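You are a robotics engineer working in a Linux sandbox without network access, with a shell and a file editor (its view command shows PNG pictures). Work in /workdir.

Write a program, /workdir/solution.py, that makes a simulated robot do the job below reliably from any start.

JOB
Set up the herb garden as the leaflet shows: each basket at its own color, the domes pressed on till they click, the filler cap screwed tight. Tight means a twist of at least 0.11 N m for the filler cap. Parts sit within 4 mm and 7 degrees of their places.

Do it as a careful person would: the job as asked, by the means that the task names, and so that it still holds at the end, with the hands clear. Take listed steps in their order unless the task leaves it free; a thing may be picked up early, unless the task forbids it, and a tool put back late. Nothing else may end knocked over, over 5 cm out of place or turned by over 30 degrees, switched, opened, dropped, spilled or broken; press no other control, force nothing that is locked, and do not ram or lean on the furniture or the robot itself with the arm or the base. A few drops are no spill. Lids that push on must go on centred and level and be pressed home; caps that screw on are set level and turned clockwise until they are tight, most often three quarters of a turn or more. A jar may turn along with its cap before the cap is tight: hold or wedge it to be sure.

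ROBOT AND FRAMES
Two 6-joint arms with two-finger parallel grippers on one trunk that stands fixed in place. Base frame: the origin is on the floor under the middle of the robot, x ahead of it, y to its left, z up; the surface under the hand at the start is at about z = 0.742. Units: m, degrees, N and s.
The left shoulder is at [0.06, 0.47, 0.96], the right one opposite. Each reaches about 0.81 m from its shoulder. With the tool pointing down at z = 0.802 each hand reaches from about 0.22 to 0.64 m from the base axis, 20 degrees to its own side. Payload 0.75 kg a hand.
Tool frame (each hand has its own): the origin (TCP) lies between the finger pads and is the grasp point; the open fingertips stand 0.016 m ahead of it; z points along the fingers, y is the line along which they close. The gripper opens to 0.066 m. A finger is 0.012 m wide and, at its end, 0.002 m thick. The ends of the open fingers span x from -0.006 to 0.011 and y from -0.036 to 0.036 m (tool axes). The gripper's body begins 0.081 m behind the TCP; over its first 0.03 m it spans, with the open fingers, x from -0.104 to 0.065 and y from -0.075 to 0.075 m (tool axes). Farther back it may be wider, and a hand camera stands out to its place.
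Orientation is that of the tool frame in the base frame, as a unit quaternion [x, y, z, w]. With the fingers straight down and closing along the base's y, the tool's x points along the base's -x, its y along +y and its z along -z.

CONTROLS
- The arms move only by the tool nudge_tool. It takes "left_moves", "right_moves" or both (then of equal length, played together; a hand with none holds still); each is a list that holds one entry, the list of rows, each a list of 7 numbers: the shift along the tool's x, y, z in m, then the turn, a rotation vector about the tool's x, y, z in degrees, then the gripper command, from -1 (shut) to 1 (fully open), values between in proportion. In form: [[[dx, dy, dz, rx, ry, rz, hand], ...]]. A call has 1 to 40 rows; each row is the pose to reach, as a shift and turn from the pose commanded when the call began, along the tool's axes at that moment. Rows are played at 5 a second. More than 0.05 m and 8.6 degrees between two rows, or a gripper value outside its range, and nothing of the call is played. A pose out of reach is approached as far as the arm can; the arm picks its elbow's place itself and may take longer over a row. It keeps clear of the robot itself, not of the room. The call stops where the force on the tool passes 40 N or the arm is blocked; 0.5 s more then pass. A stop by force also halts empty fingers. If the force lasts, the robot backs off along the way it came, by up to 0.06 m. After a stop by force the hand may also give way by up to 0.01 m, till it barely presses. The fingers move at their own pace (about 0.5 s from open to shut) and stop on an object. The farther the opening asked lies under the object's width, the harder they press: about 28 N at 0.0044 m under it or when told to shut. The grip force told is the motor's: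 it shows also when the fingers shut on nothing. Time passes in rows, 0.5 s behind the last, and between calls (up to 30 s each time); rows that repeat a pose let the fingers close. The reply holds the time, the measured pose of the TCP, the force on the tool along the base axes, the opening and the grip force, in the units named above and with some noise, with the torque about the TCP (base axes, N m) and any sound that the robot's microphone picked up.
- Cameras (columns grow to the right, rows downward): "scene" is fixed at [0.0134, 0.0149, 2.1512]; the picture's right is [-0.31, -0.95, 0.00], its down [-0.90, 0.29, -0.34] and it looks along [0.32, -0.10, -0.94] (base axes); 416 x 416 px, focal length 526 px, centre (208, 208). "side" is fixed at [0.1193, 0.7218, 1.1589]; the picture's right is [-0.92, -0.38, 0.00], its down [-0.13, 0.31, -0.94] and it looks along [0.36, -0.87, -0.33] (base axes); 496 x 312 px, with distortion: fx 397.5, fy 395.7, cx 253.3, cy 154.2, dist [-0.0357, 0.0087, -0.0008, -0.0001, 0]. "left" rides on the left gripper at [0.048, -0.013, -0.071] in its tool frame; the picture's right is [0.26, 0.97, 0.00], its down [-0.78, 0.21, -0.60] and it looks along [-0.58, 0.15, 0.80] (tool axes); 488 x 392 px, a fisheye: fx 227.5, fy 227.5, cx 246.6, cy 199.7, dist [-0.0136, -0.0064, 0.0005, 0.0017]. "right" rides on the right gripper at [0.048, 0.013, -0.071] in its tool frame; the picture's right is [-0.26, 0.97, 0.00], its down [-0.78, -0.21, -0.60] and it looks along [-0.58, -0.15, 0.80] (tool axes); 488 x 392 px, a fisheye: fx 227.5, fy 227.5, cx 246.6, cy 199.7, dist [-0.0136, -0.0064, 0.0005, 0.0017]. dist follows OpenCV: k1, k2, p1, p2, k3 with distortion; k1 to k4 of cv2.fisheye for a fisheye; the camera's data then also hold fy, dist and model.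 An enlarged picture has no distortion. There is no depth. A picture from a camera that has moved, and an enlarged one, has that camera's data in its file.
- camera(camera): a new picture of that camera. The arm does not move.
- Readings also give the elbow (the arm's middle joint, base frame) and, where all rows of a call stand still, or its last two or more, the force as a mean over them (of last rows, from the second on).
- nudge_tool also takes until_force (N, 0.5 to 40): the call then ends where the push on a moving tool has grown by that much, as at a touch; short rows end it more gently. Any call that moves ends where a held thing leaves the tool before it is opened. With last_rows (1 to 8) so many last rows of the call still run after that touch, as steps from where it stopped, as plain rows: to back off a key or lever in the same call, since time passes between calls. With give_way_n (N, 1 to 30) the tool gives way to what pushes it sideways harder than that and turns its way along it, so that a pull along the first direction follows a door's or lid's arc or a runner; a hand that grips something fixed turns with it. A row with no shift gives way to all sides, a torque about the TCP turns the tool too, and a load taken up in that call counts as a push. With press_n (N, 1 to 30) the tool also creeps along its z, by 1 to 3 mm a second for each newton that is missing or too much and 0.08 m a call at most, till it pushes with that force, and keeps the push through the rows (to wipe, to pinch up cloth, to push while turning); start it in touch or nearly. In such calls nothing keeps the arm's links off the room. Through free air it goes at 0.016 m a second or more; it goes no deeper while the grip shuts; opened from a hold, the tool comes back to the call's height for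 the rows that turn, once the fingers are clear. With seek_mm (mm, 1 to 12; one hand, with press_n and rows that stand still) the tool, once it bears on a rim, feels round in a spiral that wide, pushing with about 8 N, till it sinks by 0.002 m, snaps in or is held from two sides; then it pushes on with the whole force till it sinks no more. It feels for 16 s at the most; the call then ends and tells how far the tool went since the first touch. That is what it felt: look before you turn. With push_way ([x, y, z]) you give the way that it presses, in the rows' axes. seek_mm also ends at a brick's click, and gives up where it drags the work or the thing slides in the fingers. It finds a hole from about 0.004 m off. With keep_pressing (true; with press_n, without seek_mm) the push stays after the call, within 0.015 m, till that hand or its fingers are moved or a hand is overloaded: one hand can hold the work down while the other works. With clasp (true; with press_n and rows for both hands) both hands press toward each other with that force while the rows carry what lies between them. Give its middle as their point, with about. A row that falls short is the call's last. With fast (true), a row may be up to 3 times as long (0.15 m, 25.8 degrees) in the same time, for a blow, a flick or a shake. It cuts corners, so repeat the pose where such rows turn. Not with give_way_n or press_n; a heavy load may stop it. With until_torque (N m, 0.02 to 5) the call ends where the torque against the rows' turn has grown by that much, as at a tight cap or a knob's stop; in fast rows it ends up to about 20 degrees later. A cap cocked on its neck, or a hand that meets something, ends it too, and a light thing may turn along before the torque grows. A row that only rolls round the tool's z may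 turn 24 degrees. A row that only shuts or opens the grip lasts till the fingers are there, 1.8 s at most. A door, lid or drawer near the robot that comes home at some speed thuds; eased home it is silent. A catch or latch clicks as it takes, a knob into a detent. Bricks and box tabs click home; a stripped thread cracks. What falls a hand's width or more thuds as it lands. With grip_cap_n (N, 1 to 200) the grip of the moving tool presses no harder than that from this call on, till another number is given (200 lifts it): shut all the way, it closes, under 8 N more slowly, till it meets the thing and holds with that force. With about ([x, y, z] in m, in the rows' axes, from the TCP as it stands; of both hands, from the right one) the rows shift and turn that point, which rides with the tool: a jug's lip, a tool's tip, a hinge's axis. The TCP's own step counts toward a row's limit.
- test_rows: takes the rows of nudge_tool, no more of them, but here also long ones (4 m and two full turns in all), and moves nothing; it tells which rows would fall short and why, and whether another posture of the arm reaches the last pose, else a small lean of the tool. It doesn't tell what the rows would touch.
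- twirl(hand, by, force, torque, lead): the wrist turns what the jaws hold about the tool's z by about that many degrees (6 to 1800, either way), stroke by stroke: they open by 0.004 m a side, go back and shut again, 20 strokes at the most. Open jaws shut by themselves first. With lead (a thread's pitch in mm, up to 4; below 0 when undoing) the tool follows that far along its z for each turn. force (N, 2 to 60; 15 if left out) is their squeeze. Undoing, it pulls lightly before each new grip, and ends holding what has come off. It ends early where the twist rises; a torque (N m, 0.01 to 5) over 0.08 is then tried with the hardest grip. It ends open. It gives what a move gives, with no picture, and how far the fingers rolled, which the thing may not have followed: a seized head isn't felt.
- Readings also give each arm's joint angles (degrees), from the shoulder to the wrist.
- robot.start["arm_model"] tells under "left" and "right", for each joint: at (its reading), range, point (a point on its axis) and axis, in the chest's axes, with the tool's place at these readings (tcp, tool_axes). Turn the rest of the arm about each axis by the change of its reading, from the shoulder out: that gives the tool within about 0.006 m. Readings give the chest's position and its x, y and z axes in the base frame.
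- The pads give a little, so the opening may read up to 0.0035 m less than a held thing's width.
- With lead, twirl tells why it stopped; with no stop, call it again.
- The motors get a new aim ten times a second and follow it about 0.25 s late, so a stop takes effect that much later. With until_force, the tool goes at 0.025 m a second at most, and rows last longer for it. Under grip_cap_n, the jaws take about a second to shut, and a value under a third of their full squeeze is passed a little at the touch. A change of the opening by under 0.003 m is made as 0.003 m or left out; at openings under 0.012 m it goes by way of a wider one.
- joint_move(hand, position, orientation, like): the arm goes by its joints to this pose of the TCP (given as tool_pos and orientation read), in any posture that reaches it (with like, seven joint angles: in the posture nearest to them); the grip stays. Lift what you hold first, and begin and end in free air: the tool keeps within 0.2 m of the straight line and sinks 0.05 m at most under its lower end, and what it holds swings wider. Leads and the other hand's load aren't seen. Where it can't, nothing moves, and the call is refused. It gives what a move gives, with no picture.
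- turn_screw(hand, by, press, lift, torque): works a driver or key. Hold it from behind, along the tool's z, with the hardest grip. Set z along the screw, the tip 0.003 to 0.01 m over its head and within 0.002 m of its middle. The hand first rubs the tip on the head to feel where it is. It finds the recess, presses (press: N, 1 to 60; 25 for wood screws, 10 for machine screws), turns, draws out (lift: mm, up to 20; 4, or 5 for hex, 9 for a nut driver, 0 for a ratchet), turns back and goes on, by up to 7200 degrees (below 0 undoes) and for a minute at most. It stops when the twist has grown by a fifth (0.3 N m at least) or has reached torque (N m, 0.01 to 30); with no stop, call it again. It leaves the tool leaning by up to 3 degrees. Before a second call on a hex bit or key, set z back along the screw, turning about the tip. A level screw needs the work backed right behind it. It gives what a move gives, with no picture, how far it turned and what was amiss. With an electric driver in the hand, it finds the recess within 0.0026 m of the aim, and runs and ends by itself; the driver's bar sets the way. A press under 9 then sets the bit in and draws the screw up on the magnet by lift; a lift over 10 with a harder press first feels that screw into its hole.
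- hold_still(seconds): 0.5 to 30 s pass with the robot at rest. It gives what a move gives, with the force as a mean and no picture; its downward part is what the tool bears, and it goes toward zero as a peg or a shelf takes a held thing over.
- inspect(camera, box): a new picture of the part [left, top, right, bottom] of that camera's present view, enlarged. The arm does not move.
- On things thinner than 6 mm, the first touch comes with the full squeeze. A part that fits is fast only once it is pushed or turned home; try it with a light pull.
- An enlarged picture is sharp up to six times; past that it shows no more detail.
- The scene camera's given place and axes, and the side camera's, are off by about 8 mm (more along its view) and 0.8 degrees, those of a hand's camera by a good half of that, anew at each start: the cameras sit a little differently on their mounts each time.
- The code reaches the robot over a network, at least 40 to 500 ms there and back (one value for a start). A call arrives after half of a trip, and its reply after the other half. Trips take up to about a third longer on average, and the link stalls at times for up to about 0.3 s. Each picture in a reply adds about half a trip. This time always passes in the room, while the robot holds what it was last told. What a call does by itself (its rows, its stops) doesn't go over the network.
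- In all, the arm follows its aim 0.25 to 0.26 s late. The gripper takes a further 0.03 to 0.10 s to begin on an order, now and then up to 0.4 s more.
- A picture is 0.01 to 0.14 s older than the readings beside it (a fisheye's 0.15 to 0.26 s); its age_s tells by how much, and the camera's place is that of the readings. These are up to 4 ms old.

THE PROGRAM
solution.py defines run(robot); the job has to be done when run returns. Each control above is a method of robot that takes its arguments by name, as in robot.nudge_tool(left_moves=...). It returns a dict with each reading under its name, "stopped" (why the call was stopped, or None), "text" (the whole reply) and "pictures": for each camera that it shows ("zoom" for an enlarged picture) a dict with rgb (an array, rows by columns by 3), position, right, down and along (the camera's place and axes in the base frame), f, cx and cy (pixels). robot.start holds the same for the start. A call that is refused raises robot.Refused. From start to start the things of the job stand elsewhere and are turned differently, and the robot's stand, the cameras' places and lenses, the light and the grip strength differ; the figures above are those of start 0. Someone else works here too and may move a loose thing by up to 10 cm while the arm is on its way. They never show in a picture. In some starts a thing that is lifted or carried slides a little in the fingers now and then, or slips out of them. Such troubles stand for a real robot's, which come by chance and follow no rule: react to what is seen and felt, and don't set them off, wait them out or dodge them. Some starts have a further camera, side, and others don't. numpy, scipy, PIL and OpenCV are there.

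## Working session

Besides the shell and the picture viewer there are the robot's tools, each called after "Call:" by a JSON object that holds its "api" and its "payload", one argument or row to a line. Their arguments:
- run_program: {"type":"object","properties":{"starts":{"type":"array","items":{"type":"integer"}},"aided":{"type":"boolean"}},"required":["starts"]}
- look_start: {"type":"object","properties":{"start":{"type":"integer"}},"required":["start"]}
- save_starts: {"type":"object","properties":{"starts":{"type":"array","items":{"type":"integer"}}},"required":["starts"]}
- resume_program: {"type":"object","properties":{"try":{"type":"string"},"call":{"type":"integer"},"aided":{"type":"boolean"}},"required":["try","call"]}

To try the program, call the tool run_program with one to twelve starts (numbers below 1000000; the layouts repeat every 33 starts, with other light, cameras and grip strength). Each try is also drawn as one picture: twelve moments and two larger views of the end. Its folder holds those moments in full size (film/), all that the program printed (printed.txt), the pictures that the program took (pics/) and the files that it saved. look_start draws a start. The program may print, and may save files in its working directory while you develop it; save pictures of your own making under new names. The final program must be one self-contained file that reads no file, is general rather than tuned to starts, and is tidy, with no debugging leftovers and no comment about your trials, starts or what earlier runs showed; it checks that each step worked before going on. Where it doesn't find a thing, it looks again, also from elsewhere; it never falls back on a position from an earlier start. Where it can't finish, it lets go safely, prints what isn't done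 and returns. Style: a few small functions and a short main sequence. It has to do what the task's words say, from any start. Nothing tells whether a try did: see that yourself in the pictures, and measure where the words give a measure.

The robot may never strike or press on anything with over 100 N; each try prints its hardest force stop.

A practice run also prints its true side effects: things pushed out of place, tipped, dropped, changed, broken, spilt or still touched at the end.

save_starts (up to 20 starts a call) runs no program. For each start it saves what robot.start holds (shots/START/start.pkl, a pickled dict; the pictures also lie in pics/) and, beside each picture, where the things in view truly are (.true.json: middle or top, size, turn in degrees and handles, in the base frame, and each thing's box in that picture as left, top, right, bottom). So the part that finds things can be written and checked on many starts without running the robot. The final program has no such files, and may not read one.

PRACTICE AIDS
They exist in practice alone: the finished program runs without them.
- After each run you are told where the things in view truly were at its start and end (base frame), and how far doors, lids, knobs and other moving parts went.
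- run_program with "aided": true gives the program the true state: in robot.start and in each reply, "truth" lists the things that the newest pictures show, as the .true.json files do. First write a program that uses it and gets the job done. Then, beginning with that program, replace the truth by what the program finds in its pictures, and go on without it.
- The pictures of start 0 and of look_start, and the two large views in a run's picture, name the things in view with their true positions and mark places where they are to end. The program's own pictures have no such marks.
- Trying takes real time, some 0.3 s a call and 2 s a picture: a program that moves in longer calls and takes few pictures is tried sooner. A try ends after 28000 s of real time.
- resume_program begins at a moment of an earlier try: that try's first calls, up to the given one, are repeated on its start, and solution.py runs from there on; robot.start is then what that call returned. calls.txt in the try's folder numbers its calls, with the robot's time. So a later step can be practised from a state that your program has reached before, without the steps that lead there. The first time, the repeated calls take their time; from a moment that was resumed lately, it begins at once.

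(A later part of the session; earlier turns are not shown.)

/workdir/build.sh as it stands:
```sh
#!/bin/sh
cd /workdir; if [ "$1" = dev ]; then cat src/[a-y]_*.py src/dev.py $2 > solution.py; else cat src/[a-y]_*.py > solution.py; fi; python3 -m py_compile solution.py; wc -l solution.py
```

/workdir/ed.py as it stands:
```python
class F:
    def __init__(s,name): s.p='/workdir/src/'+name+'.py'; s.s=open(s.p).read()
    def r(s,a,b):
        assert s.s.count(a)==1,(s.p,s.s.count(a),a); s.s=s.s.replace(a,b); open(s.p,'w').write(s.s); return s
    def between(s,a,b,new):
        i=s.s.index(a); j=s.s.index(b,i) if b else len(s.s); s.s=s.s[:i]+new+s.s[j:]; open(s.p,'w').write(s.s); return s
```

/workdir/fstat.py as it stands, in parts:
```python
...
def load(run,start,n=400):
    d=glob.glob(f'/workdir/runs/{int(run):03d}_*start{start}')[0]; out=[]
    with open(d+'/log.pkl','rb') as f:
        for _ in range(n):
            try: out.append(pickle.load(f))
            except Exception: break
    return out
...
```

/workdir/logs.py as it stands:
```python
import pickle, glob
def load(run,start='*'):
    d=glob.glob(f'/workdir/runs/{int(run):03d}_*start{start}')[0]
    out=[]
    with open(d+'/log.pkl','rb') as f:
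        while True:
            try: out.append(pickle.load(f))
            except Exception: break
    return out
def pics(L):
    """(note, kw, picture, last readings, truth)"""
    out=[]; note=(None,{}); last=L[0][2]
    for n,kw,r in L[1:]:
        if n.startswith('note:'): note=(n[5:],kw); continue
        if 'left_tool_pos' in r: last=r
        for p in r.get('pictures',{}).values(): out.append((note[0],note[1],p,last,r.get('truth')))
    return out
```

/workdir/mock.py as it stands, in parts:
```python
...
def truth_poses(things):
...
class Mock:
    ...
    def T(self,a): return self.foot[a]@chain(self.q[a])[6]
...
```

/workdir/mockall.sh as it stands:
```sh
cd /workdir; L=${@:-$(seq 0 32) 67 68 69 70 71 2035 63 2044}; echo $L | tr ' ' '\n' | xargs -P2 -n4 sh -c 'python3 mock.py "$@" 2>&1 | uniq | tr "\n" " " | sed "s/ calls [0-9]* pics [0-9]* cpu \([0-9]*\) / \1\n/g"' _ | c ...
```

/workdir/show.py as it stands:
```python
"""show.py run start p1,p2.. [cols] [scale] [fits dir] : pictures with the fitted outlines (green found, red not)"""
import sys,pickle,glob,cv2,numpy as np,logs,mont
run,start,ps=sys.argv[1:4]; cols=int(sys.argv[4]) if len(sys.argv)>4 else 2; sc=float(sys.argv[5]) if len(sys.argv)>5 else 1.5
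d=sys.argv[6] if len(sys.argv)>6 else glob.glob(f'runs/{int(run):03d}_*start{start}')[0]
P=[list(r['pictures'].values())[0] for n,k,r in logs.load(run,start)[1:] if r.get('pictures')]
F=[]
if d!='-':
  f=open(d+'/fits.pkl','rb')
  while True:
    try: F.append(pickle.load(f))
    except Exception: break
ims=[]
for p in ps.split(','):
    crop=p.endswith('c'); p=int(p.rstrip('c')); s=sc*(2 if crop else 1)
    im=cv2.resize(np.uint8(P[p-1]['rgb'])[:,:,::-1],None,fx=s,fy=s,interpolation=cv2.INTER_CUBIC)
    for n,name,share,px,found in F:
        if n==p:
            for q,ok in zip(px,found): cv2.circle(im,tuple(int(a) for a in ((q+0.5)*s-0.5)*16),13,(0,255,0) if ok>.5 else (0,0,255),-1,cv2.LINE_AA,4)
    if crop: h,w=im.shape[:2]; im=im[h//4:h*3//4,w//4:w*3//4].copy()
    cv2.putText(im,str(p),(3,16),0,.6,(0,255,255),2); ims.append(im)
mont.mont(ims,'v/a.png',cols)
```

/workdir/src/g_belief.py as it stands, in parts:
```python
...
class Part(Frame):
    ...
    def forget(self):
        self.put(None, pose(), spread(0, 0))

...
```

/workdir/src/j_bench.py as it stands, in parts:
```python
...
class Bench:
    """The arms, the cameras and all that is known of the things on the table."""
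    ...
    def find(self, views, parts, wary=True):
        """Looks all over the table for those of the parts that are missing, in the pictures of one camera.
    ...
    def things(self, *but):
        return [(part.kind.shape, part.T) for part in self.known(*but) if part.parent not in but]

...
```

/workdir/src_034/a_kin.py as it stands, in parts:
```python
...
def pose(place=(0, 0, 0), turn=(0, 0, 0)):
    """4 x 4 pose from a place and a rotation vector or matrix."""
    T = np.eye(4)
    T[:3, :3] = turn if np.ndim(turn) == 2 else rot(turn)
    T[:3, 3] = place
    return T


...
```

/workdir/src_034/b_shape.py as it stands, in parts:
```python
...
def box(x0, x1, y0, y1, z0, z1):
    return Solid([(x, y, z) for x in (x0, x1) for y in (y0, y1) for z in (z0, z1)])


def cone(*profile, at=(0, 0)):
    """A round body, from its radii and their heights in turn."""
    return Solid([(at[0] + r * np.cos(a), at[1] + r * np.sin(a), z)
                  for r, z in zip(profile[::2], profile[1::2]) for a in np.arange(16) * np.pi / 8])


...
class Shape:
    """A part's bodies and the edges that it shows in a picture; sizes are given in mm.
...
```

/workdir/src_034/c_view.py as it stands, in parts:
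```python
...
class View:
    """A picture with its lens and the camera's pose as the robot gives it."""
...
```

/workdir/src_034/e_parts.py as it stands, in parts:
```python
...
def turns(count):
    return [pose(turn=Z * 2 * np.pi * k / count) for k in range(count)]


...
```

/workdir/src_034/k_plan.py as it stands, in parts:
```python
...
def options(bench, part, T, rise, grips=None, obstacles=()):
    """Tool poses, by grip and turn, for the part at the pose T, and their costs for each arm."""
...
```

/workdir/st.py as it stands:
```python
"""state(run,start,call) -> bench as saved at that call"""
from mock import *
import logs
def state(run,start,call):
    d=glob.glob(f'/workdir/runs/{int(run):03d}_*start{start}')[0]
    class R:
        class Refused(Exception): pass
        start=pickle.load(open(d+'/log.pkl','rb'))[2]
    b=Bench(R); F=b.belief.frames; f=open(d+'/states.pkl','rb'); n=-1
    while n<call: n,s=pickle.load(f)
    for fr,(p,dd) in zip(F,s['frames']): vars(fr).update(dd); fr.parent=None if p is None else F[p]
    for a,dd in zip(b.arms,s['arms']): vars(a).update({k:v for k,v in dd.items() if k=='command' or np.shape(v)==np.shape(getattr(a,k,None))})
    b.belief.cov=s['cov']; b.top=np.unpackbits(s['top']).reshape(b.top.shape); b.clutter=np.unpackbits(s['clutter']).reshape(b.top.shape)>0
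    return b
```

```bash
cd /workdir; grep -h "TEXT" runs/02[0-9]*/dev.txt runs/03*/dev.txt | sed 's/.*TEXT //; s/[0-9.]\+/N/g' | cut -c1-150 | sort | uniq -c | sort -rn; grep "out of reach" runs/0[123]*/dev.txt | cut -c1-220 | head; cat > t.py <<'E'
from st import *
L=logs.load(34,71)
for i in range(581,587):
    n,k,r=L[i]
    if n=='nudge_tool': print(i,np.array(k['right_moves'][0])[[0,1,-1],:3]*1000,r['right_tool_pos'])
    elif n=='joint_move': print(i,k['position'],r['right_tool_pos'])
E
python3 t.py; cat v/m.txt | head -50
```

```text
    167 stops so far: N, the hardest at N N
    159 heard: snap
      9 stopped in row N (left hand): the force on the tool passed its limit at N N (the readings are from after the stop); the commanded pose is now the meas
      3 stopped in row N (right hand): the held thing left the tool; the commanded pose is now the measured one
      2 right hand out of reach, approached as far as the arm can: row N (row N: the arm would meet the robot's body; short by N m and N degrees)
      1 stopped in row N (right hand): the force on the tool passed its limit at N N (the readings are from after the stop); the commanded pose is now the mea
      1 heard: thud
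runs/018_start39/dev.txt:  46   88 p23 TROUBLE it is out of reach
runs/018_start40/dev.txt: 671 1285 p298 TROUBLE it is out of reach
runs/024_start55/dev.txt: 119 1375 p66 TROUBLE it is out of reach
runs/034_start71/dev.txt: 583 1225 p214    TEXT right hand out of reach, approached as far as the arm can: row 2 (row 2: the arm would meet the robot's body; short by 0.007 m and 0.0 degrees)
runs/034_start71/dev.txt: 600 1254 p226    TEXT right hand out of reach, approached as far as the arm can: row 2 (row 2: the arm would meet the robot's body; short by 0.008 m and 0.0 degrees)
581 [[   4.8    -4.21    2.  ]
 [   8.81  -12.91    0.68]
 [ 258.08 -181.38  106.56]] [0.2655, -0.5117, 0.7989]
583 [[-0.44  0.03  3.78]
 [-0.54  0.3  11.93]
 [-0.76  0.68 24.05]] [0.2645, -0.5115, 0.7953]
584 [[  1.97   0.51  -5.96]
 [  5.4    1.41 -18.08]
 [  5.79   0.34 -55.48]] [0.2653, -0.5106, 0.8445]
585 [0.2653113714511284, -0.5103465351163352, 0.8595365176387715] [0.2599, -0.5091, 0.8536]
586 [[  -1.67   -0.68  -11.56]
 [  -2.75   -2.18  -38.28]
 [ -65.86   47.23 -223.45]] [0.2111, -0.5729, 1.0799]
```

```bash
cd /workdir; python3 shw.py 3 1 34:71:214r,238r,215r
```

```text
(no output)
```

View /workdir/v/a.png

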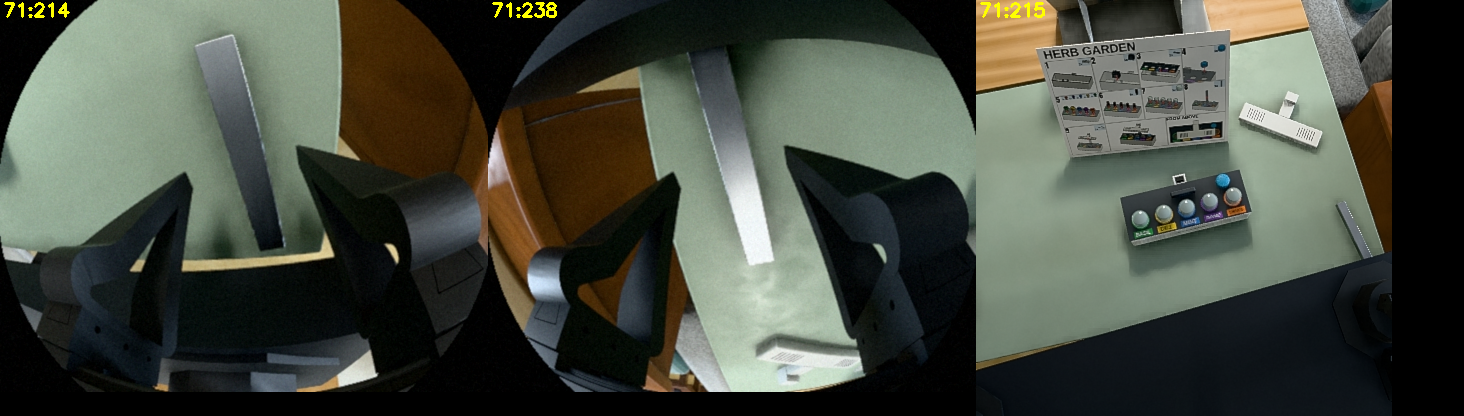

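```bash
cd /workdir; pkill -f mockall; pkill xargs; pkill -f mock.py; cat > t.py <<'E'
from ed import *
F('h_map').r("BASE_PLATE = Shape(box(-200, 180, -620, 620, 773, 835))","BASE_PLATE = Shape(box(-200, 180, -620, 620, 773, 835), *(cone(102, 835, 102, 910, at=(60, y)) for y in (-470, 470)))")
E
python3 t.py; (sh mockall.sh > mock_all.txt 2>&1 &); sed -n '/STEP filler/,/STEP deck/p' runs/034_start76/dev.txt | grep -v "fit .* \(dome\|basket\|sponge\|tank\|pump\)" | sed 's/  */ /g' | cut -c1-150 | head -60; grep -B22 -A12 "TROUBLE it is not between" runs/034_start76/dev.txt | sed 's/  */ /g' | cut -c1-150
```

```text
 93 182 p44 STEP filler cap
 93 182 p44 PLAN filler cap [ 0.34 -0.39] right tilt 0 width 0.033 stop None
 94 189 p44 travel left [0.21 0.58 1.08] miss [-0.93 0.44 -0.93] q [ 37. -32. 116. -2. 98. 4.]
 95 192 p44 travel right [ 0.35 -0.39 0.82] miss [-1.69 0.51 -0.66] q [ 15. 8. 132. 0. 41. -0.]
 96 192 p45 fit right filler cap 0.96 61 m 1.16 [-0.2 0.4 -0.5 0. -0. -0. ]
 97 194 p45 line right miss [-0.5 0.18 -1.36] [-0.03 -0.05 -0.04] F [1.2, 0.9, 2.9] w 42.8 ()
 98 196 p45 line right miss [-0.34 -0.02 -0.37] [-0.01 -0.16 -0.04] F [1.7, 1.2, 2.4] w 42.8 0
 99 196 p46 fit right filler cap 0.94 61 m 1.25 [-0. 0.2 0. -0. 0. 0. ]
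 100 198 p46 grip (0, 18) w 31.8 16.2
 102 200 p47 fit right filler cap 0.96 50 m 1.27 [-0. -0.7 -0.3 0.8 0.6 0. ]
 102 200 p47 fit right deck 0.83 11 m 0.52 [-0.2 0.1 0.3 -0. -0.1 0.1]
 103 203 p47 travel right [ 0.42 -0.25 0.87] miss [ 0.26 -0.47 0.27] q [ 32. 19. 100. -1. 61. 15.]
 104 203 p48 fit right filler cap 0.95 50 m 1.26 [ 0.2 -0.4 0.6 -0.5 -1. -0. ]
 104 203 p48 fit right deck 0.89 175 m 2.09 [-0.4 -0.3 0.4 -0. 0.2 0.1]
 105 206 p48 line right miss [ 0.3 -0.77 0.32] [-0.19 0.06 -0.1 ] F [0.4, 1.0, 2.3] w 31.8 (None,)
 106 206 p49 fit right filler cap 0.94 50 m 1.27 [ 0.1 -0.1 0.1 -0.2 -0.4 -0. ]
 106 206 p49 fit right deck 0.91 135 m 2.02 [ 0.1 -0.1 0.1 0. 0. 0.1]
 106 206 p49 LOWER 7 beside 0.5 above 7.3 [ 0.5 0.2 7.3 -0.3 -0.5 -0.1] ()
 107 208 p49 line right miss [1.4 0.87 1.57] [ 0.05 -0.27 0.2 ] F [3.2, 2.2, 10.2] w 32.0 (0,)
 108 208 p50 fit right filler cap 1.00 51 m 1.26 [ 0.2 -0.3 0.7 -0.3 -0.7 0. ]
 108 208 p50 fit right deck 0.93 124 m 2.05 [ 0.1 0. -0.1 -0. 0. 0.1]
 108 208 p50 LOWER -1 beside 1.5 above 1.3 [-1.2 0.8 1.3 -0.1 -0.5 0.1] (0,)
 109 210 p50 grip (0.042,) w 42.0 0.0
 111 212 p51 fit right deck 0.88 185 m 2.05 [-0.3 0.2 -0. -0. 0.1 0. ]
 111 212 p51 fit right filler cap 0.96 61 m 1.27 [-2. -0.4 0.6 -1.2 -6.6 0. ]
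 111 212 p51 TROUBLE it does not show in its place
 114 219 p51 travel right [ 0.39 -0.31 0.9 ] miss [0.43 1.99 0.95] q [ 11. 1. 130. 50. 39. -94.]
 115 219 p52 fit right deck 0.79 193 m 1.79 [ 0.2 -0.1 -0.5 0. -0.1 0. ]
 115 219 p52 fit right filler cap 0.98 63 m 1.20 [ 0.1 -0.1 0.4 0.5 0.3 -0. ]
 116 223 p52 travel right [ 0.36 -0.29 0.9 ] miss [-0.04 -0.38 -1.46] q [ 31. -8. 141. 1. 12. -2.]
 117 223 p53 fit right deck 0.81 250 m 1.98 [-0.3 -0. 0.4 -0.1 0. -0. ]
 117 223 p53 fit right filler cap 0.96 63 m 1.11 [-0.2 -0. 0.1 0.5 0.2 0. ]
 118 227 p53 travel right [ 0.35 -0.25 0.9 ] miss [0.51 0.76 1.45] q [ 53. 0. 131. -50. 39. 94.]
 119 227 p54 fit right deck 0.84 214 m 2.14 [-0.5 -0.4 0.2 -0.1 0. 0.1]
 119 227 p54 fit right filler cap 0.98 63 m 1.16 [-0.1 0. -0.3 0.3 -0.1 0. ]
 119 227 p54 FOUND filler cap deck [ 0.41 -0.25 0.83] [ 0.12 -0. 0.99]
 119 227 p54 PLAN filler cap [ 0.41 -0.25] right tilt 3 width 0.033 stop None
 120 231 p54 travel right [ 0.42 -0.25 0.9 ] miss [-0.81 0.37 1.61] q [ 32. 15. 101. 1. 60. -32.]
 121 231 p55 fit right filler cap 0.90 63 m 1.17 [ 0.2 -0. 0. -0.1 -0.1 -0. ]
 122 233 p55 line right miss [ 0.42 0.78 -0.35] [-0.18 -0.03 -0.09] F [1.1, -0.7, 1.9] w 43.0 ()
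 123 235 p55 line right miss [0.43 0.47 0.81] [-0.02 -0.06 -0.09] F [0.5, 0.4, 3.7] w 43.0 0
 124 235 p56 fit right filler cap 0.96 62 m 1.22 [ 0. -0.1 -0.1 -0.1 -0.1 -0. ]
 125 237 p56 grip (0, 18) w 32.0 15.3
 127 239 p57 fit right filler cap 0.87 54 m 1.16 [ 0.7 0.3 0.2 -2.1 -3.7 0. ]
 127 239 p57 fit right deck 0.90 136 m 1.97 [ 0. -0.2 0.1 -0. -0. 0.1]
 128 242 p57 travel right [ 0.41 -0.25 0.88] miss [0.07 0.4 0.4 ] q [ 32. 12. 113. -1. 41. -1.]
 129 242 p58 fit right filler cap 0.93 53 m 1.21 [-0.1 0.2 0.1 1.8 1.7 0. ]
 129 242 p58 fit right deck 0.90 183 m 2.11 [-0.1 -0.2 0.2 -0. 0.1 0.1]
 130 244 p58 line right miss [-0.64 0.61 0.1 ] [ 0.2 -0.18 0.36] F [-4.6, -2.2, 2.2] w 32.0 (None,)
 131 244 p59 fit right filler cap 0.93 53 m 1.23 [-0. 0.1 -0.2 0.2 0.1 0. ]
 131 244 p59 fit right deck 0.96 145 m 2.07 [-0.1 -0. 0.1 -0. -0. 0. ]
 131 244 p59 LOWER 7 beside 0.9 above 6.8 [-0.6 -0.6 6.8 0.2 0.3 0.3] ()
 132 246 p59 line right miss [ 0.35 -0.28 0.72] [-0.02 -0.08 -0.14] F [-1.2, -1.2, 3.7] w 32.0 (0,)
 133 246 p60 fit right filler cap 0.97 54 m 1.30 [-0.3 -0. 0.1 0.5 0.6 -0. ]
 133 246 p60 fit right deck 0.92 145 m 2.02 [-0.1 -0. 0.2 -0. -0. 0. ]
 133 246 p60 LOWER -1 beside 0.6 above -0.1 [-0. 0.6 -0.1 0.6 0.6 -0.2] (0,)
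 134 249 p60 grip (0.042,) w 42.0 0.0
 136 251 p61 fit right deck 0.92 168 m 2.06 [-0.3 0. 0.3 -0. -0. -0. ]
 136 251 p61 fit right filler cap 0.97 61 m 1.28 [-0.2 -0.2 0.3 -0.7 -0.5 0. ]
 137 256 p61 travel right [ 0.41 -0.25 0.9 ] miss [0.06 0.26 0.45] q [ 37. 16. 101. -11. 62. -96.]
 201 404 p74 LOWER 40 beside 1.0 above 38.7 [-0.7 0.7 38.7 0.2 -0.3 0.3] ()
 202 406 p74 line right miss [ 1.94 -0.24 1.07] [ 0.08 -0.2 0. ] F [0.6, 1.0, 2.8] w 30.4 (0,)
 203 406 p75 fit right green basket 0.93 83 m 1.50 [ 0.1 0. -0.1 0. -0.1 0. ]
 203 406 p75 fit right tank 1.00 18 m 0.77 [ 0.1 -0.2 -0. 0. 0. -0. ]
 203 406 p75 fit right deck 0.94 133 m 1.97 [-0.6 0.2 0. -0. 0. 0.1]
 203 406 p75 LOWER 30 beside 1.7 above 31.2 [ 0.1 1.8 31.2 0.1 0. -0. ] (0,)
 204 409 p75 line right miss [ 1.48 -0.32 0.72] [ 0.23 -0.24 -0.12] F [0.4, 1.6, 5.2] w 30.4 (0,)
 205 409 p76 fit right green basket 0.84 83 m 1.40 [-0.2 -0.3 0.4 -0.5 0.2 -0. ]
 205 409 p76 fit right deck 0.97 88 m 1.91 [-0.3 0.3 0.2 -0. 0. 0.1]
 205 409 p76 LOWER -0 beside 1.2 above 1.1 [-0.2 1.1 1.1 -0.4 0.4 -0.2] (0,)
 206 412 p76 grip (0.0404,) w 40.4 0.0
 208 414 p77 fit right tank 0.96 25 m 0.93 [ 0.2 -0.4 -0. 0.1 0. -0.1]
 208 414 p77 fit right deck 0.92 152 m 2.03 [-0.2 -0. -0.1 -0. -0. 0. ]
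 208 414 p77 fit right green basket 0.92 102 m 1.50 [ 0.3 0.8 -0.4 1.3 -0.4 -0. ]
 208 414 p77 PLACED green basket [-0. 1. 0.2 0. -0. -0.2]
 208 414 p77 STEP yellow basket
 208 414 p77 PLAN yellow basket [ 0.3 -0.11] right tilt 0 width 0.031 stop None
 209 420 p77 travel right [ 0.31 -0.11 0.86] miss [ 1.68 1.44 -0.86] q [56. 25. 96. -0. 60. 40.]
 210 420 p78 fit right yellow basket 0.94 102 m 1.53 [-0.4 -0.3 0.2 -0. 0. 0. ]
 211 422 p78 line right miss [-0.13 0.1 -0.29] [0.24 0.13 0.11] F [1.4, 0.9, 3.7] w 40.4 ()
 212 424 p78 line right miss [ 1.06 -0.11 0.16] [-0.08 -0.02 0.11] F [0.1, 0.7, 2.8] w 40.4 0
 213 424 p79 fit right yellow basket 0.13 93 m -0.76 [ 0.1 0. 0.1 -0. 0. -0. ]
 213 424 p79 TROUBLE it is not between the fingers
 216 433 p79 travel right [ 0.21 -0.58 1.08] miss [-1.71 0.52 -1.02] q [-36. -33. 116. 0. 97. -2.]
 218 433 p81 fit scene tank 0.98 109 m 1.48 [-0.2 -0.3 0.2 -0.1 0. -0.1]
 218 433 p81 fit scene deck 0.98 280 m 2.12 [-0.2 -0.2 0.1 0. 0. 0. ]
 227 433 p90 fit scene yellow basket 0.95 118 m 1.33 [-0.4 0.4 0. -0. -0. -0. ]
 227 433 p90 FOUND yellow basket table [ 0.25 -0.11 0.77] [0. 0. 1.]
 227 433 p90 PLAN yellow basket [ 0.25 -0.11] right tilt -10 width 0.031 stop None
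 228 444 p90 travel right [ 0.25 -0.11 0.86] miss [ 1.38 -0.17 0.28] q [60. 25. 95. 3. 70. 14.]
 229 444 p91 fit right yellow basket 0.89 102 m 1.48 [-0.1 -0.4 -0.1 -0. 0. 0. ]
 230 446 p91 line right miss [ 0.35 -0.55 -1.01] [-0.02 0.12 -0.2 ] F [0.6, -0.2, 3.6] w 40.4 ()
 231 448 p91 line right miss [ 0.44 -0.55 -0.55] [ 0.08 -0.09 -0.08] F [0.8, 0.9, 2.5] w 40.4 0
 232 448 p92 fit right yellow basket 0.93 94 m 1.55 [ 0. -0. 0.2 -0. -0. 0. ]
 233 450 p92 grip (0, 15) w 30.6 13.1
```

```bash
cd /workdir; for i in $(seq 57); do pgrep -f mockall >/dev/null || break; sleep 10; done; cat mock_all.txt | cut -c1-200
```

```text
(no output)
```

```bash
cd /workdir; for i in $(seq 57); do [ -s mock_all.txt ] && break; sleep 10; done; cat mock_all.txt | sed 's/STROKE //g' | cut -c1-170
```

```text
R10 x210|layout 4 t 1038 43
R10 x210|layout 5 t 1043 46
R-10 x210|layout 6 t 1037 52
R10 x210|layout 7 t 986 33
R-10 x210|layout 0 t 1078 35
R0 x210|layout 1 t 1040 53
deck L0 STOP0.80|R10 x210|layout 2 t 1079 55
FETCH sponge|L10 x210|layout 3 t 1073 49
L20 x120|layout 8 t 1118 48
FETCH dome|R-10 x210|layout 9 t 1034 31
R-10 x210|layout 10 t 1016 48
L40 x60|layout 11 t 1196 43
R-10 x210|layout 12 t 1051 48
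R-10 x210|layout 13 t 1055 51
R20 x150|layout 14 t 1055 50
FETCH sponge|R30 x90|layout 15 t 1093 41
R-10 x210|layout 16 t 1072 52
FETCH dome|R-10 x210|layout 17 t 1072 50
FETCH sponge|R0 x210|layout 18 t 1095 54
deck L0 STOP0.74|R-10 x210|layout 19 t 1050 47
R20 x150|layout 20 t 1046 45
deck L-40 STOP0.80|R20 x180|layout 21 t 1087 48
R10 x210|layout 22 t 1054 58
R-10 x210|layout 23 t 998 38
deck L-20 STOP0.80|R-10 x210|layout 24 t 1047 44
deck L-30 STOP0.82|R10 x210|layout 25 t 1062 47
R10 x210|layout 26 t 1016 50
R10 x210|layout 27 t 1007 51
L30 x150|layout 28 t 1076 45
R20 x150|layout 29 t 1020 47
deck L0 STOP0.74|R20 x150|layout 30 t 1079 55
R-10 x210|layout 31 t 1035 51
R30 x90|layout 32 t 1063 40
R-10 x210|layout 67 t 1020 48
FETCH sponge|R0 x210|layout 68 t 1129 51
L10 x210|layout 69 t 1039 44
R-0 x210|dome: no grip reaches both the part and its place layout 2044 t 901 31
R-10 x210|layout 70 t 1016 51
R-10 x210|layout 71 t 1004 44
R10 x210|layout 2035 t 1090 50
deck L-40 STOP0.81|R30 x90|layout 63 t 1156 42
```

```bash
cd /workdir; sed -n '/^def main\|^if __name__/,$p' mock.py | cut -c1-260; sed -n '30,60p' mock_patch.py | cut -c1-200; cat > t.py <<'E'
import pickle,numpy as np,json
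np.set_printoptions(precision=3,suppress=True)
E=pickle.load(open('extra.pkl','rb'))
print(2044%33,[T[:2,3] for T in E[2044%33]['dome']],[T[:2,3] for T in E[2044%33]['leaflet']])
E
python3 t.py; ls shots/2044/pics
```

```text
if __name__=='__main__':
    exec(open('/workdir/mock_patch.py').read())
    for arg in sys.argv[1:]:
        i,*d=map(int,arg.split(':')); LAYOUT=i%33; R=Mock(i); t0=time.time(); TR=truth_poses(lay.things(LAYOUT))
        SHIFT=pose(np.r_[(truth_poses(lay.things(i))['tank'][0]-TR['tank'][0])[:2,3]+np.array(d or (0,0))*MM,0])
        try: run(R)
        except Exception: traceback.print_exc(limit=-3)
        print('layout',arg,'t %.0f calls %d pics %d cpu %.0f'%(R.t,R.n,R.p,time.time()-t0))
_line=Arm.line
def line(a,T,push=None):
    _line(a,T,push)
    if push and push>10: a.link.clicks=1
Arm.line=line
_travel=travel
def travel(b,arm,goal):
    play=Arm.play
    def g(a,c):
        q0=a.joints.read; play(a,c); P=finely(np.vstack([q0,c-c[-1]+a.joints.read])); r=way_room(b,a,np.vstack([q0,P]))
        if r.min()<min(r[0]-3*MM,r[-1]-3*MM,8*MM): print('NEAR',a.load and a.load.name,np.int32(np.r_[r[0],r.min(),r[-1]]/MM),'%d/%d'%(r.argmin(),len(r)),end='|')
    Arm.play=g
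    try:
        try: _travel(b,arm,goal)
        finally: Arm.play=play
    except Trouble as t:
        if os.environ.get('DBG'):
            print('\nNOWAY',arm.name,arm.tool.T[:3,3],arm.joints.read/DEG,goal[:3,3],arm.aim(goal)/DEG,'load',arm.load and arm.load.name, 'room',way_room(b,arm,[arm.joints.read,arm.aim(goal)])/MM)
            for h in (0,.03,.06,.1,.15,.2,.3): print(h,arm.aim(arm.above(goal,h))/DEG,arm.aim(arm.above(arm.tool.T,h))/DEG)
        raise
_fetch=fetch
def fetch(b,p):
    print('FETCH',p.name,end='|'); R.stop_w={k:p.kind.grips[0].width for k in R.stop_w}; return _fetch(b,p)
31 [array([0.509, 0.115]), array([0.595, 0.109]), array([0.697, 0.111])] [array([ 0.643, -0.23 ])]
000_left.json
000_left.png
000_left.true.json
000_right.json
000_right.png
000_right.true.json
000_scene.json
000_scene.png
000_scene.true.json
000_side.json
000_side.png
000_side.true.json
```

```bash
cd /workdir; python3 -c "
import cv2,numpy as np
a=[cv2.imread(f'shots/{s}/pics/000_scene.png') for s in (2044,31)]
a=[cv2.resize(x,None,fx=700/x.shape[0],fy=700/x.shape[0],interpolation=cv2.INTER_CUBIC) for x in a]
cv2.imwrite('v/a.png',np.hstack(a))"
```

```text
(no output)
```

View /workdir/v/a.png

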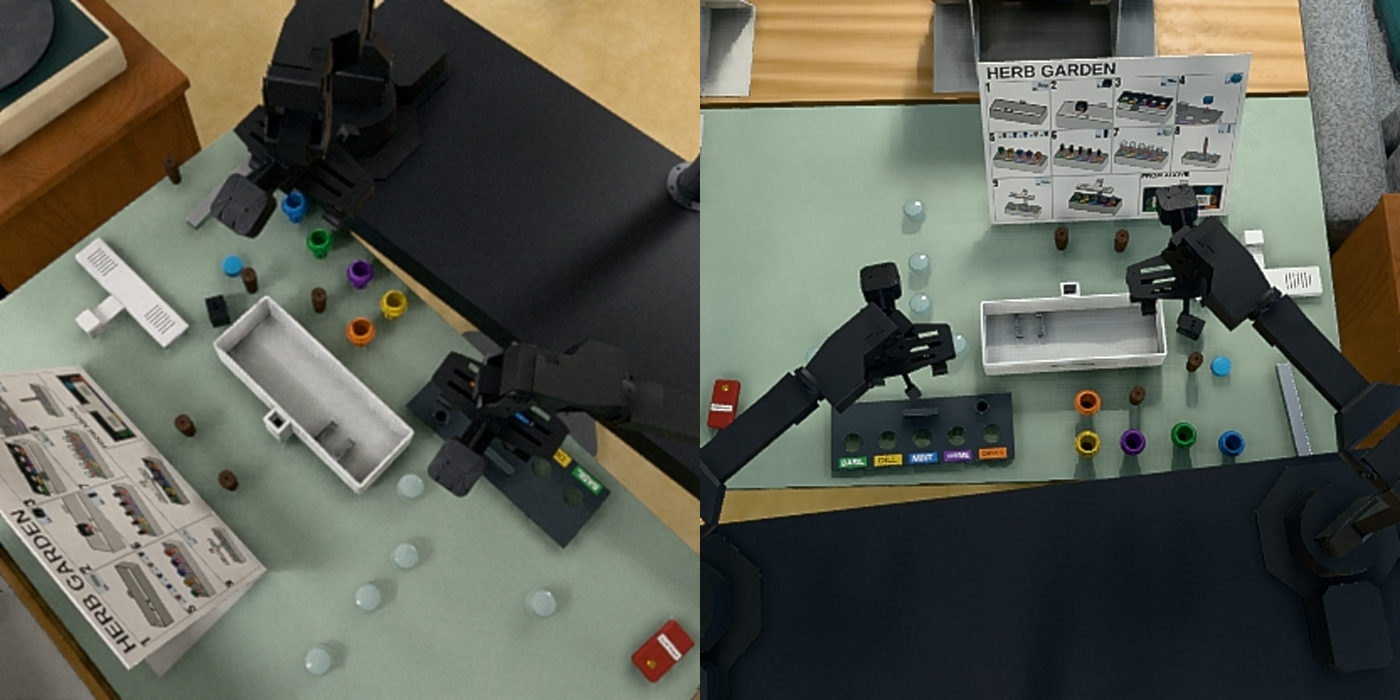

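```bash
cd /workdir; sed -n '151,210p' src/e_parts.py; cat > t.py <<'E'
from mock import *
for s in (31,2044):
    R=Mock(s); b=Bench(R); v=View(R.start['pictures']['scene'],b.scene)
    b.find([v],b.parts,False)
    t=truth_poses(lay.things(s))['tank'][0]
    print(s,t[:2,3],b.tank.T[:2,3],[(np.round(p.T[:2,3],3).tolist(),round(min(np.linalg.norm((p.T-a.foot)[:2,3]) for a in b.arms),3)) for p in b.domes if p.located])
for p in b.parts: p.forget()
b.table.local=pose(.742*Z)
for p in (b.domes[0],b.sponges[0],b.baskets['blue'],b.cap,b.pump,b.post,b.lamp,b.deck):
    out=[]
    for r in np.arange(.66,.82,.02):
        out.append(max(options(b,p,pose((.06+r*.87,.47-r*.493,.742))@U@p.kind.rests[0],.03)[1].min() for U in turns(1 if p.kind.round else 8)))
    print(p.name,np.array(out).round())
E
python3 t.py
```

```text
@dataclass(eq=False)
class Grip:
    """A way to hold a part: the tool's pose in the part's frame."""
    T: np.ndarray
    width: float
    cost: float


def grips(point, width, headings=(0,), tilts=range(-40, 51, 10), cost=0):
    """Grips with the fingertips at a point, in mm. Tilted fingers reach a little past it."""
    return [Grip(pose(np.array(point) * MM, Z * heading * DEG) @ pose(4 * MM * np.sin(tilt * DEG) * X, Y * (180 - tilt) * DEG)
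                 @ pose(-TIP), width * MM, cost) for heading in headings for tilt in tilts]


class Kind:
    """What is known of a sort of part: alike are the turns that leave it the same; its weight and the squeeze
    that it bears are in N. Its feet are the points that go into its seat, by depth and with so much play, in mm.
    On its way in, its leading edge dips by lean degrees, along x and y; a part that goes over its seat dips the other
    edge. rests are the turns in degrees with which it can lie on the table, the usual one first. Soft parts give in a grip."""

    def __init__(self, shape, alike, ways=(), weight=0, squeeze=28, soft=False, depth=0, play=1, feet=(0 * X,),
                 lean=(0, 0), rests=(0 * X,)):
        self.shape, self.alike, self.round = shape, np.array(alike), len(alike) > 4
        self.weight, self.squeeze, self.soft, self.lean = weight, squeeze, soft, np.r_[lean, 0] * DEG
        self.depth, self.play, self.feet = depth * MM, play * MM, np.array(feet) * MM
        self.grips = [grip for grip in ways if shape.distance(apply(grip.T, gripper_dots(grip.width + SPARE))).min() > MM]
        self.rests = [self.lying(turn * DEG) for turn in rests]
        self.middle = (shape.corners().max(0) + shape.corners().min(0)) / 2

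    def lying(self, turn):
        """The part's pose on the table after this turn."""
        return pose(-Z * apply(pose(turn=turn), self.shape.corners())[:, 2].min(), turn)


ROUND, FAR = turns(24), range(20, 61, 5)
LEAFLET, TANK = Kind(leaflet_shape(), turns(1)), Kind(tank_shape(), turns(1))
PUMP = Kind(pump_shape(), turns(2), grips((0, 0, 24), 40, (90,)) + grips((0, 0, 24), 30)
            + grips((0, 0, 38), 10, range(0, 180, 30), (0, 10, 20), 3)
            + grips((0, 0, 41), 10, range(0, 180, 30), FAR, 4), weight=0.6, depth=8,
            feet=((-20, 0, 0), (20, 0, 0)), lean=(4, 5), rests=(0 * X, 90 * X, 90 * Y))
DECK = Kind(deck_shape(), turns(1), grips((0, 28, 19), 12, (0, 180)) + grips((0, 27, 19), 59.6, (90, -90), cost=8),
            weight=2.2, depth=LIP, play=0.9, feet=((-145, 0, 0), (145, 0, 0), (0, -50, 0), (0, 50, 0)), lean=(0.7, 2.5))
CAP = Kind(cap_shape(), ROUND, grips((0, 0, 8), 33), squeeze=18, depth=3, rests=(0 * X, 90 * X))
BASKET = Kind(basket_shape(), ROUND, grips((0, 0, 45), 31) + grips((0, 0, 46), 31, tilts=FAR, cost=2),
              squeeze=15, depth=FLANGE, play=2, rests=(0 * X, 76.6 * X))
SPONGE = Kind(sponge_shape(), ROUND, grips((0, 0, 47), 23.6) + grips((-2, 0, 51), 23.6, tilts=FAR, cost=3),
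              squeeze=6, soft=True, depth=47, play=2.5, rests=(0 * X, 86 * X))
DOME = Kind(dome_shape(), ROUND, grips((0, 0, 14), 38) + grips((-1, 0, 17), 38, tilts=FAR, cost=3),
            squeeze=8, soft=True, depth=11, play=1.2, lean=(-10, -10), rests=(0 * X, 90 * X))
POST = Kind(post_shape(), [T @ U for T in turns(2) for U in (pose(), pose(turn=X * np.pi))],
            grips((0, 0, 20), 22, (90,), range(-130, -29, 10)) + grips((0, 0, 20), 16, (0,), range(-130, -29, 10), 1),
            weight=0.6, depth=36, play=0.7, feet=((-11, 0, -80), (11, 0, -80)), lean=(7, 9), rests=(90 * X, 90 * Y))
LAMP = Kind(lamp_shape(), turns(1), grips((0, 5, 8), 30.6, (90, -90)) + grips((0, 16, 8), 30.6, (90, -90), cost=1)
            + grips((0, 3, 12), 30.6, (90,), FAR, 3) + grips((0, 7, 14), 30.6, (90,), FAR, 4)
            + grips((30, -33.3, 8), 50, (0, 180), cost=3) + grips((-30, -33.3, 8), 50, (0, 180), cost=3),
            weight=1.5, depth=26, play=0.7, feet=((-11, 46, 0), (11, 46, 0)), lean=(-6, -8))
31 [ 0.43 -0.14] [ 0.43 -0.13] [([0.512, 0.121], np.float64(0.571)), ([0.693, 0.118], np.float64(0.725)), ([0.591, 0.117], np.float64(0.637)), ([0.435, 0.068], np.float64(0.55))]
2044 [ 0.42 -0.24] [ 0.44 -0.24] [([0.442, -0.044], np.float64(0.572)), ([0.444, 0.192], np.float64(0.475)), ([0.521, 0.012], np.float64(0.65)), ([0.596, 0.011], np.float64(0.705)), ([0.7, 0.012], np.float64(0.787))]
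dome [ 2.  4.  5. 10. 17. inf inf inf]
sponge [ 2.  4.  5.  7. 11. inf inf inf]
blue basket [ 2.  4.  5.  7. 11. inf inf inf]
filler cap [ 3.  4.  6. 12. inf inf inf inf]
pump [ 3.  4.  7. 12. 17. inf inf inf]
post [inf inf inf inf inf inf inf inf]
lamp [ 7.  8. 14. inf inf inf inf inf]
deck [13. 16. inf inf inf inf inf inf]
```

```bash
cd /workdir; ./build.sh dev; rm -rf src_035; cp -r src src_035; cat lay.py | head -20
```

```text
2079 solution.py
import json, glob, pickle, numpy as np
def things(i):
    out=[]
    for f in glob.glob(f'shots/{i}/pics/*.true.json'):
        for t in json.load(open(f))['things']:
            if not any(o['name']==t['name'] and o['centre']==t['centre'] for o in out): out.append(t)
    return out
if __name__=='__main__':
  for i in range(33):
    T=things(i)
    g=lambda n:[t for t in T if n in t['name']]
    s=pickle.load(open(f'shots/{i}/start.pkl','rb'))
    f=lambda t:'(%.2f %5.2f %4d)'%(t['centre'][0],t['centre'][1],t['yaw'])
    print('%2d'%i,len(T),'side' in s['pictures'],g('tank')[0]['foot_top_z'][0],'tank',f(g('tank')[0]),'deck',f(g('deck')[0]),'pump',f(g('pump')[0]),'post',f(g('post')[0]),g('post')[0]['foot_top_z'][1]-g('post')[0]['foot_top_z'][0]>0.019,'lamp',f(g('grow')[0]),'cap',f(g('cap')[0]))
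  print(set(t['name']+str(t['size'])+str(t['tilt']) for i in range(33) for t in things(i)))
```

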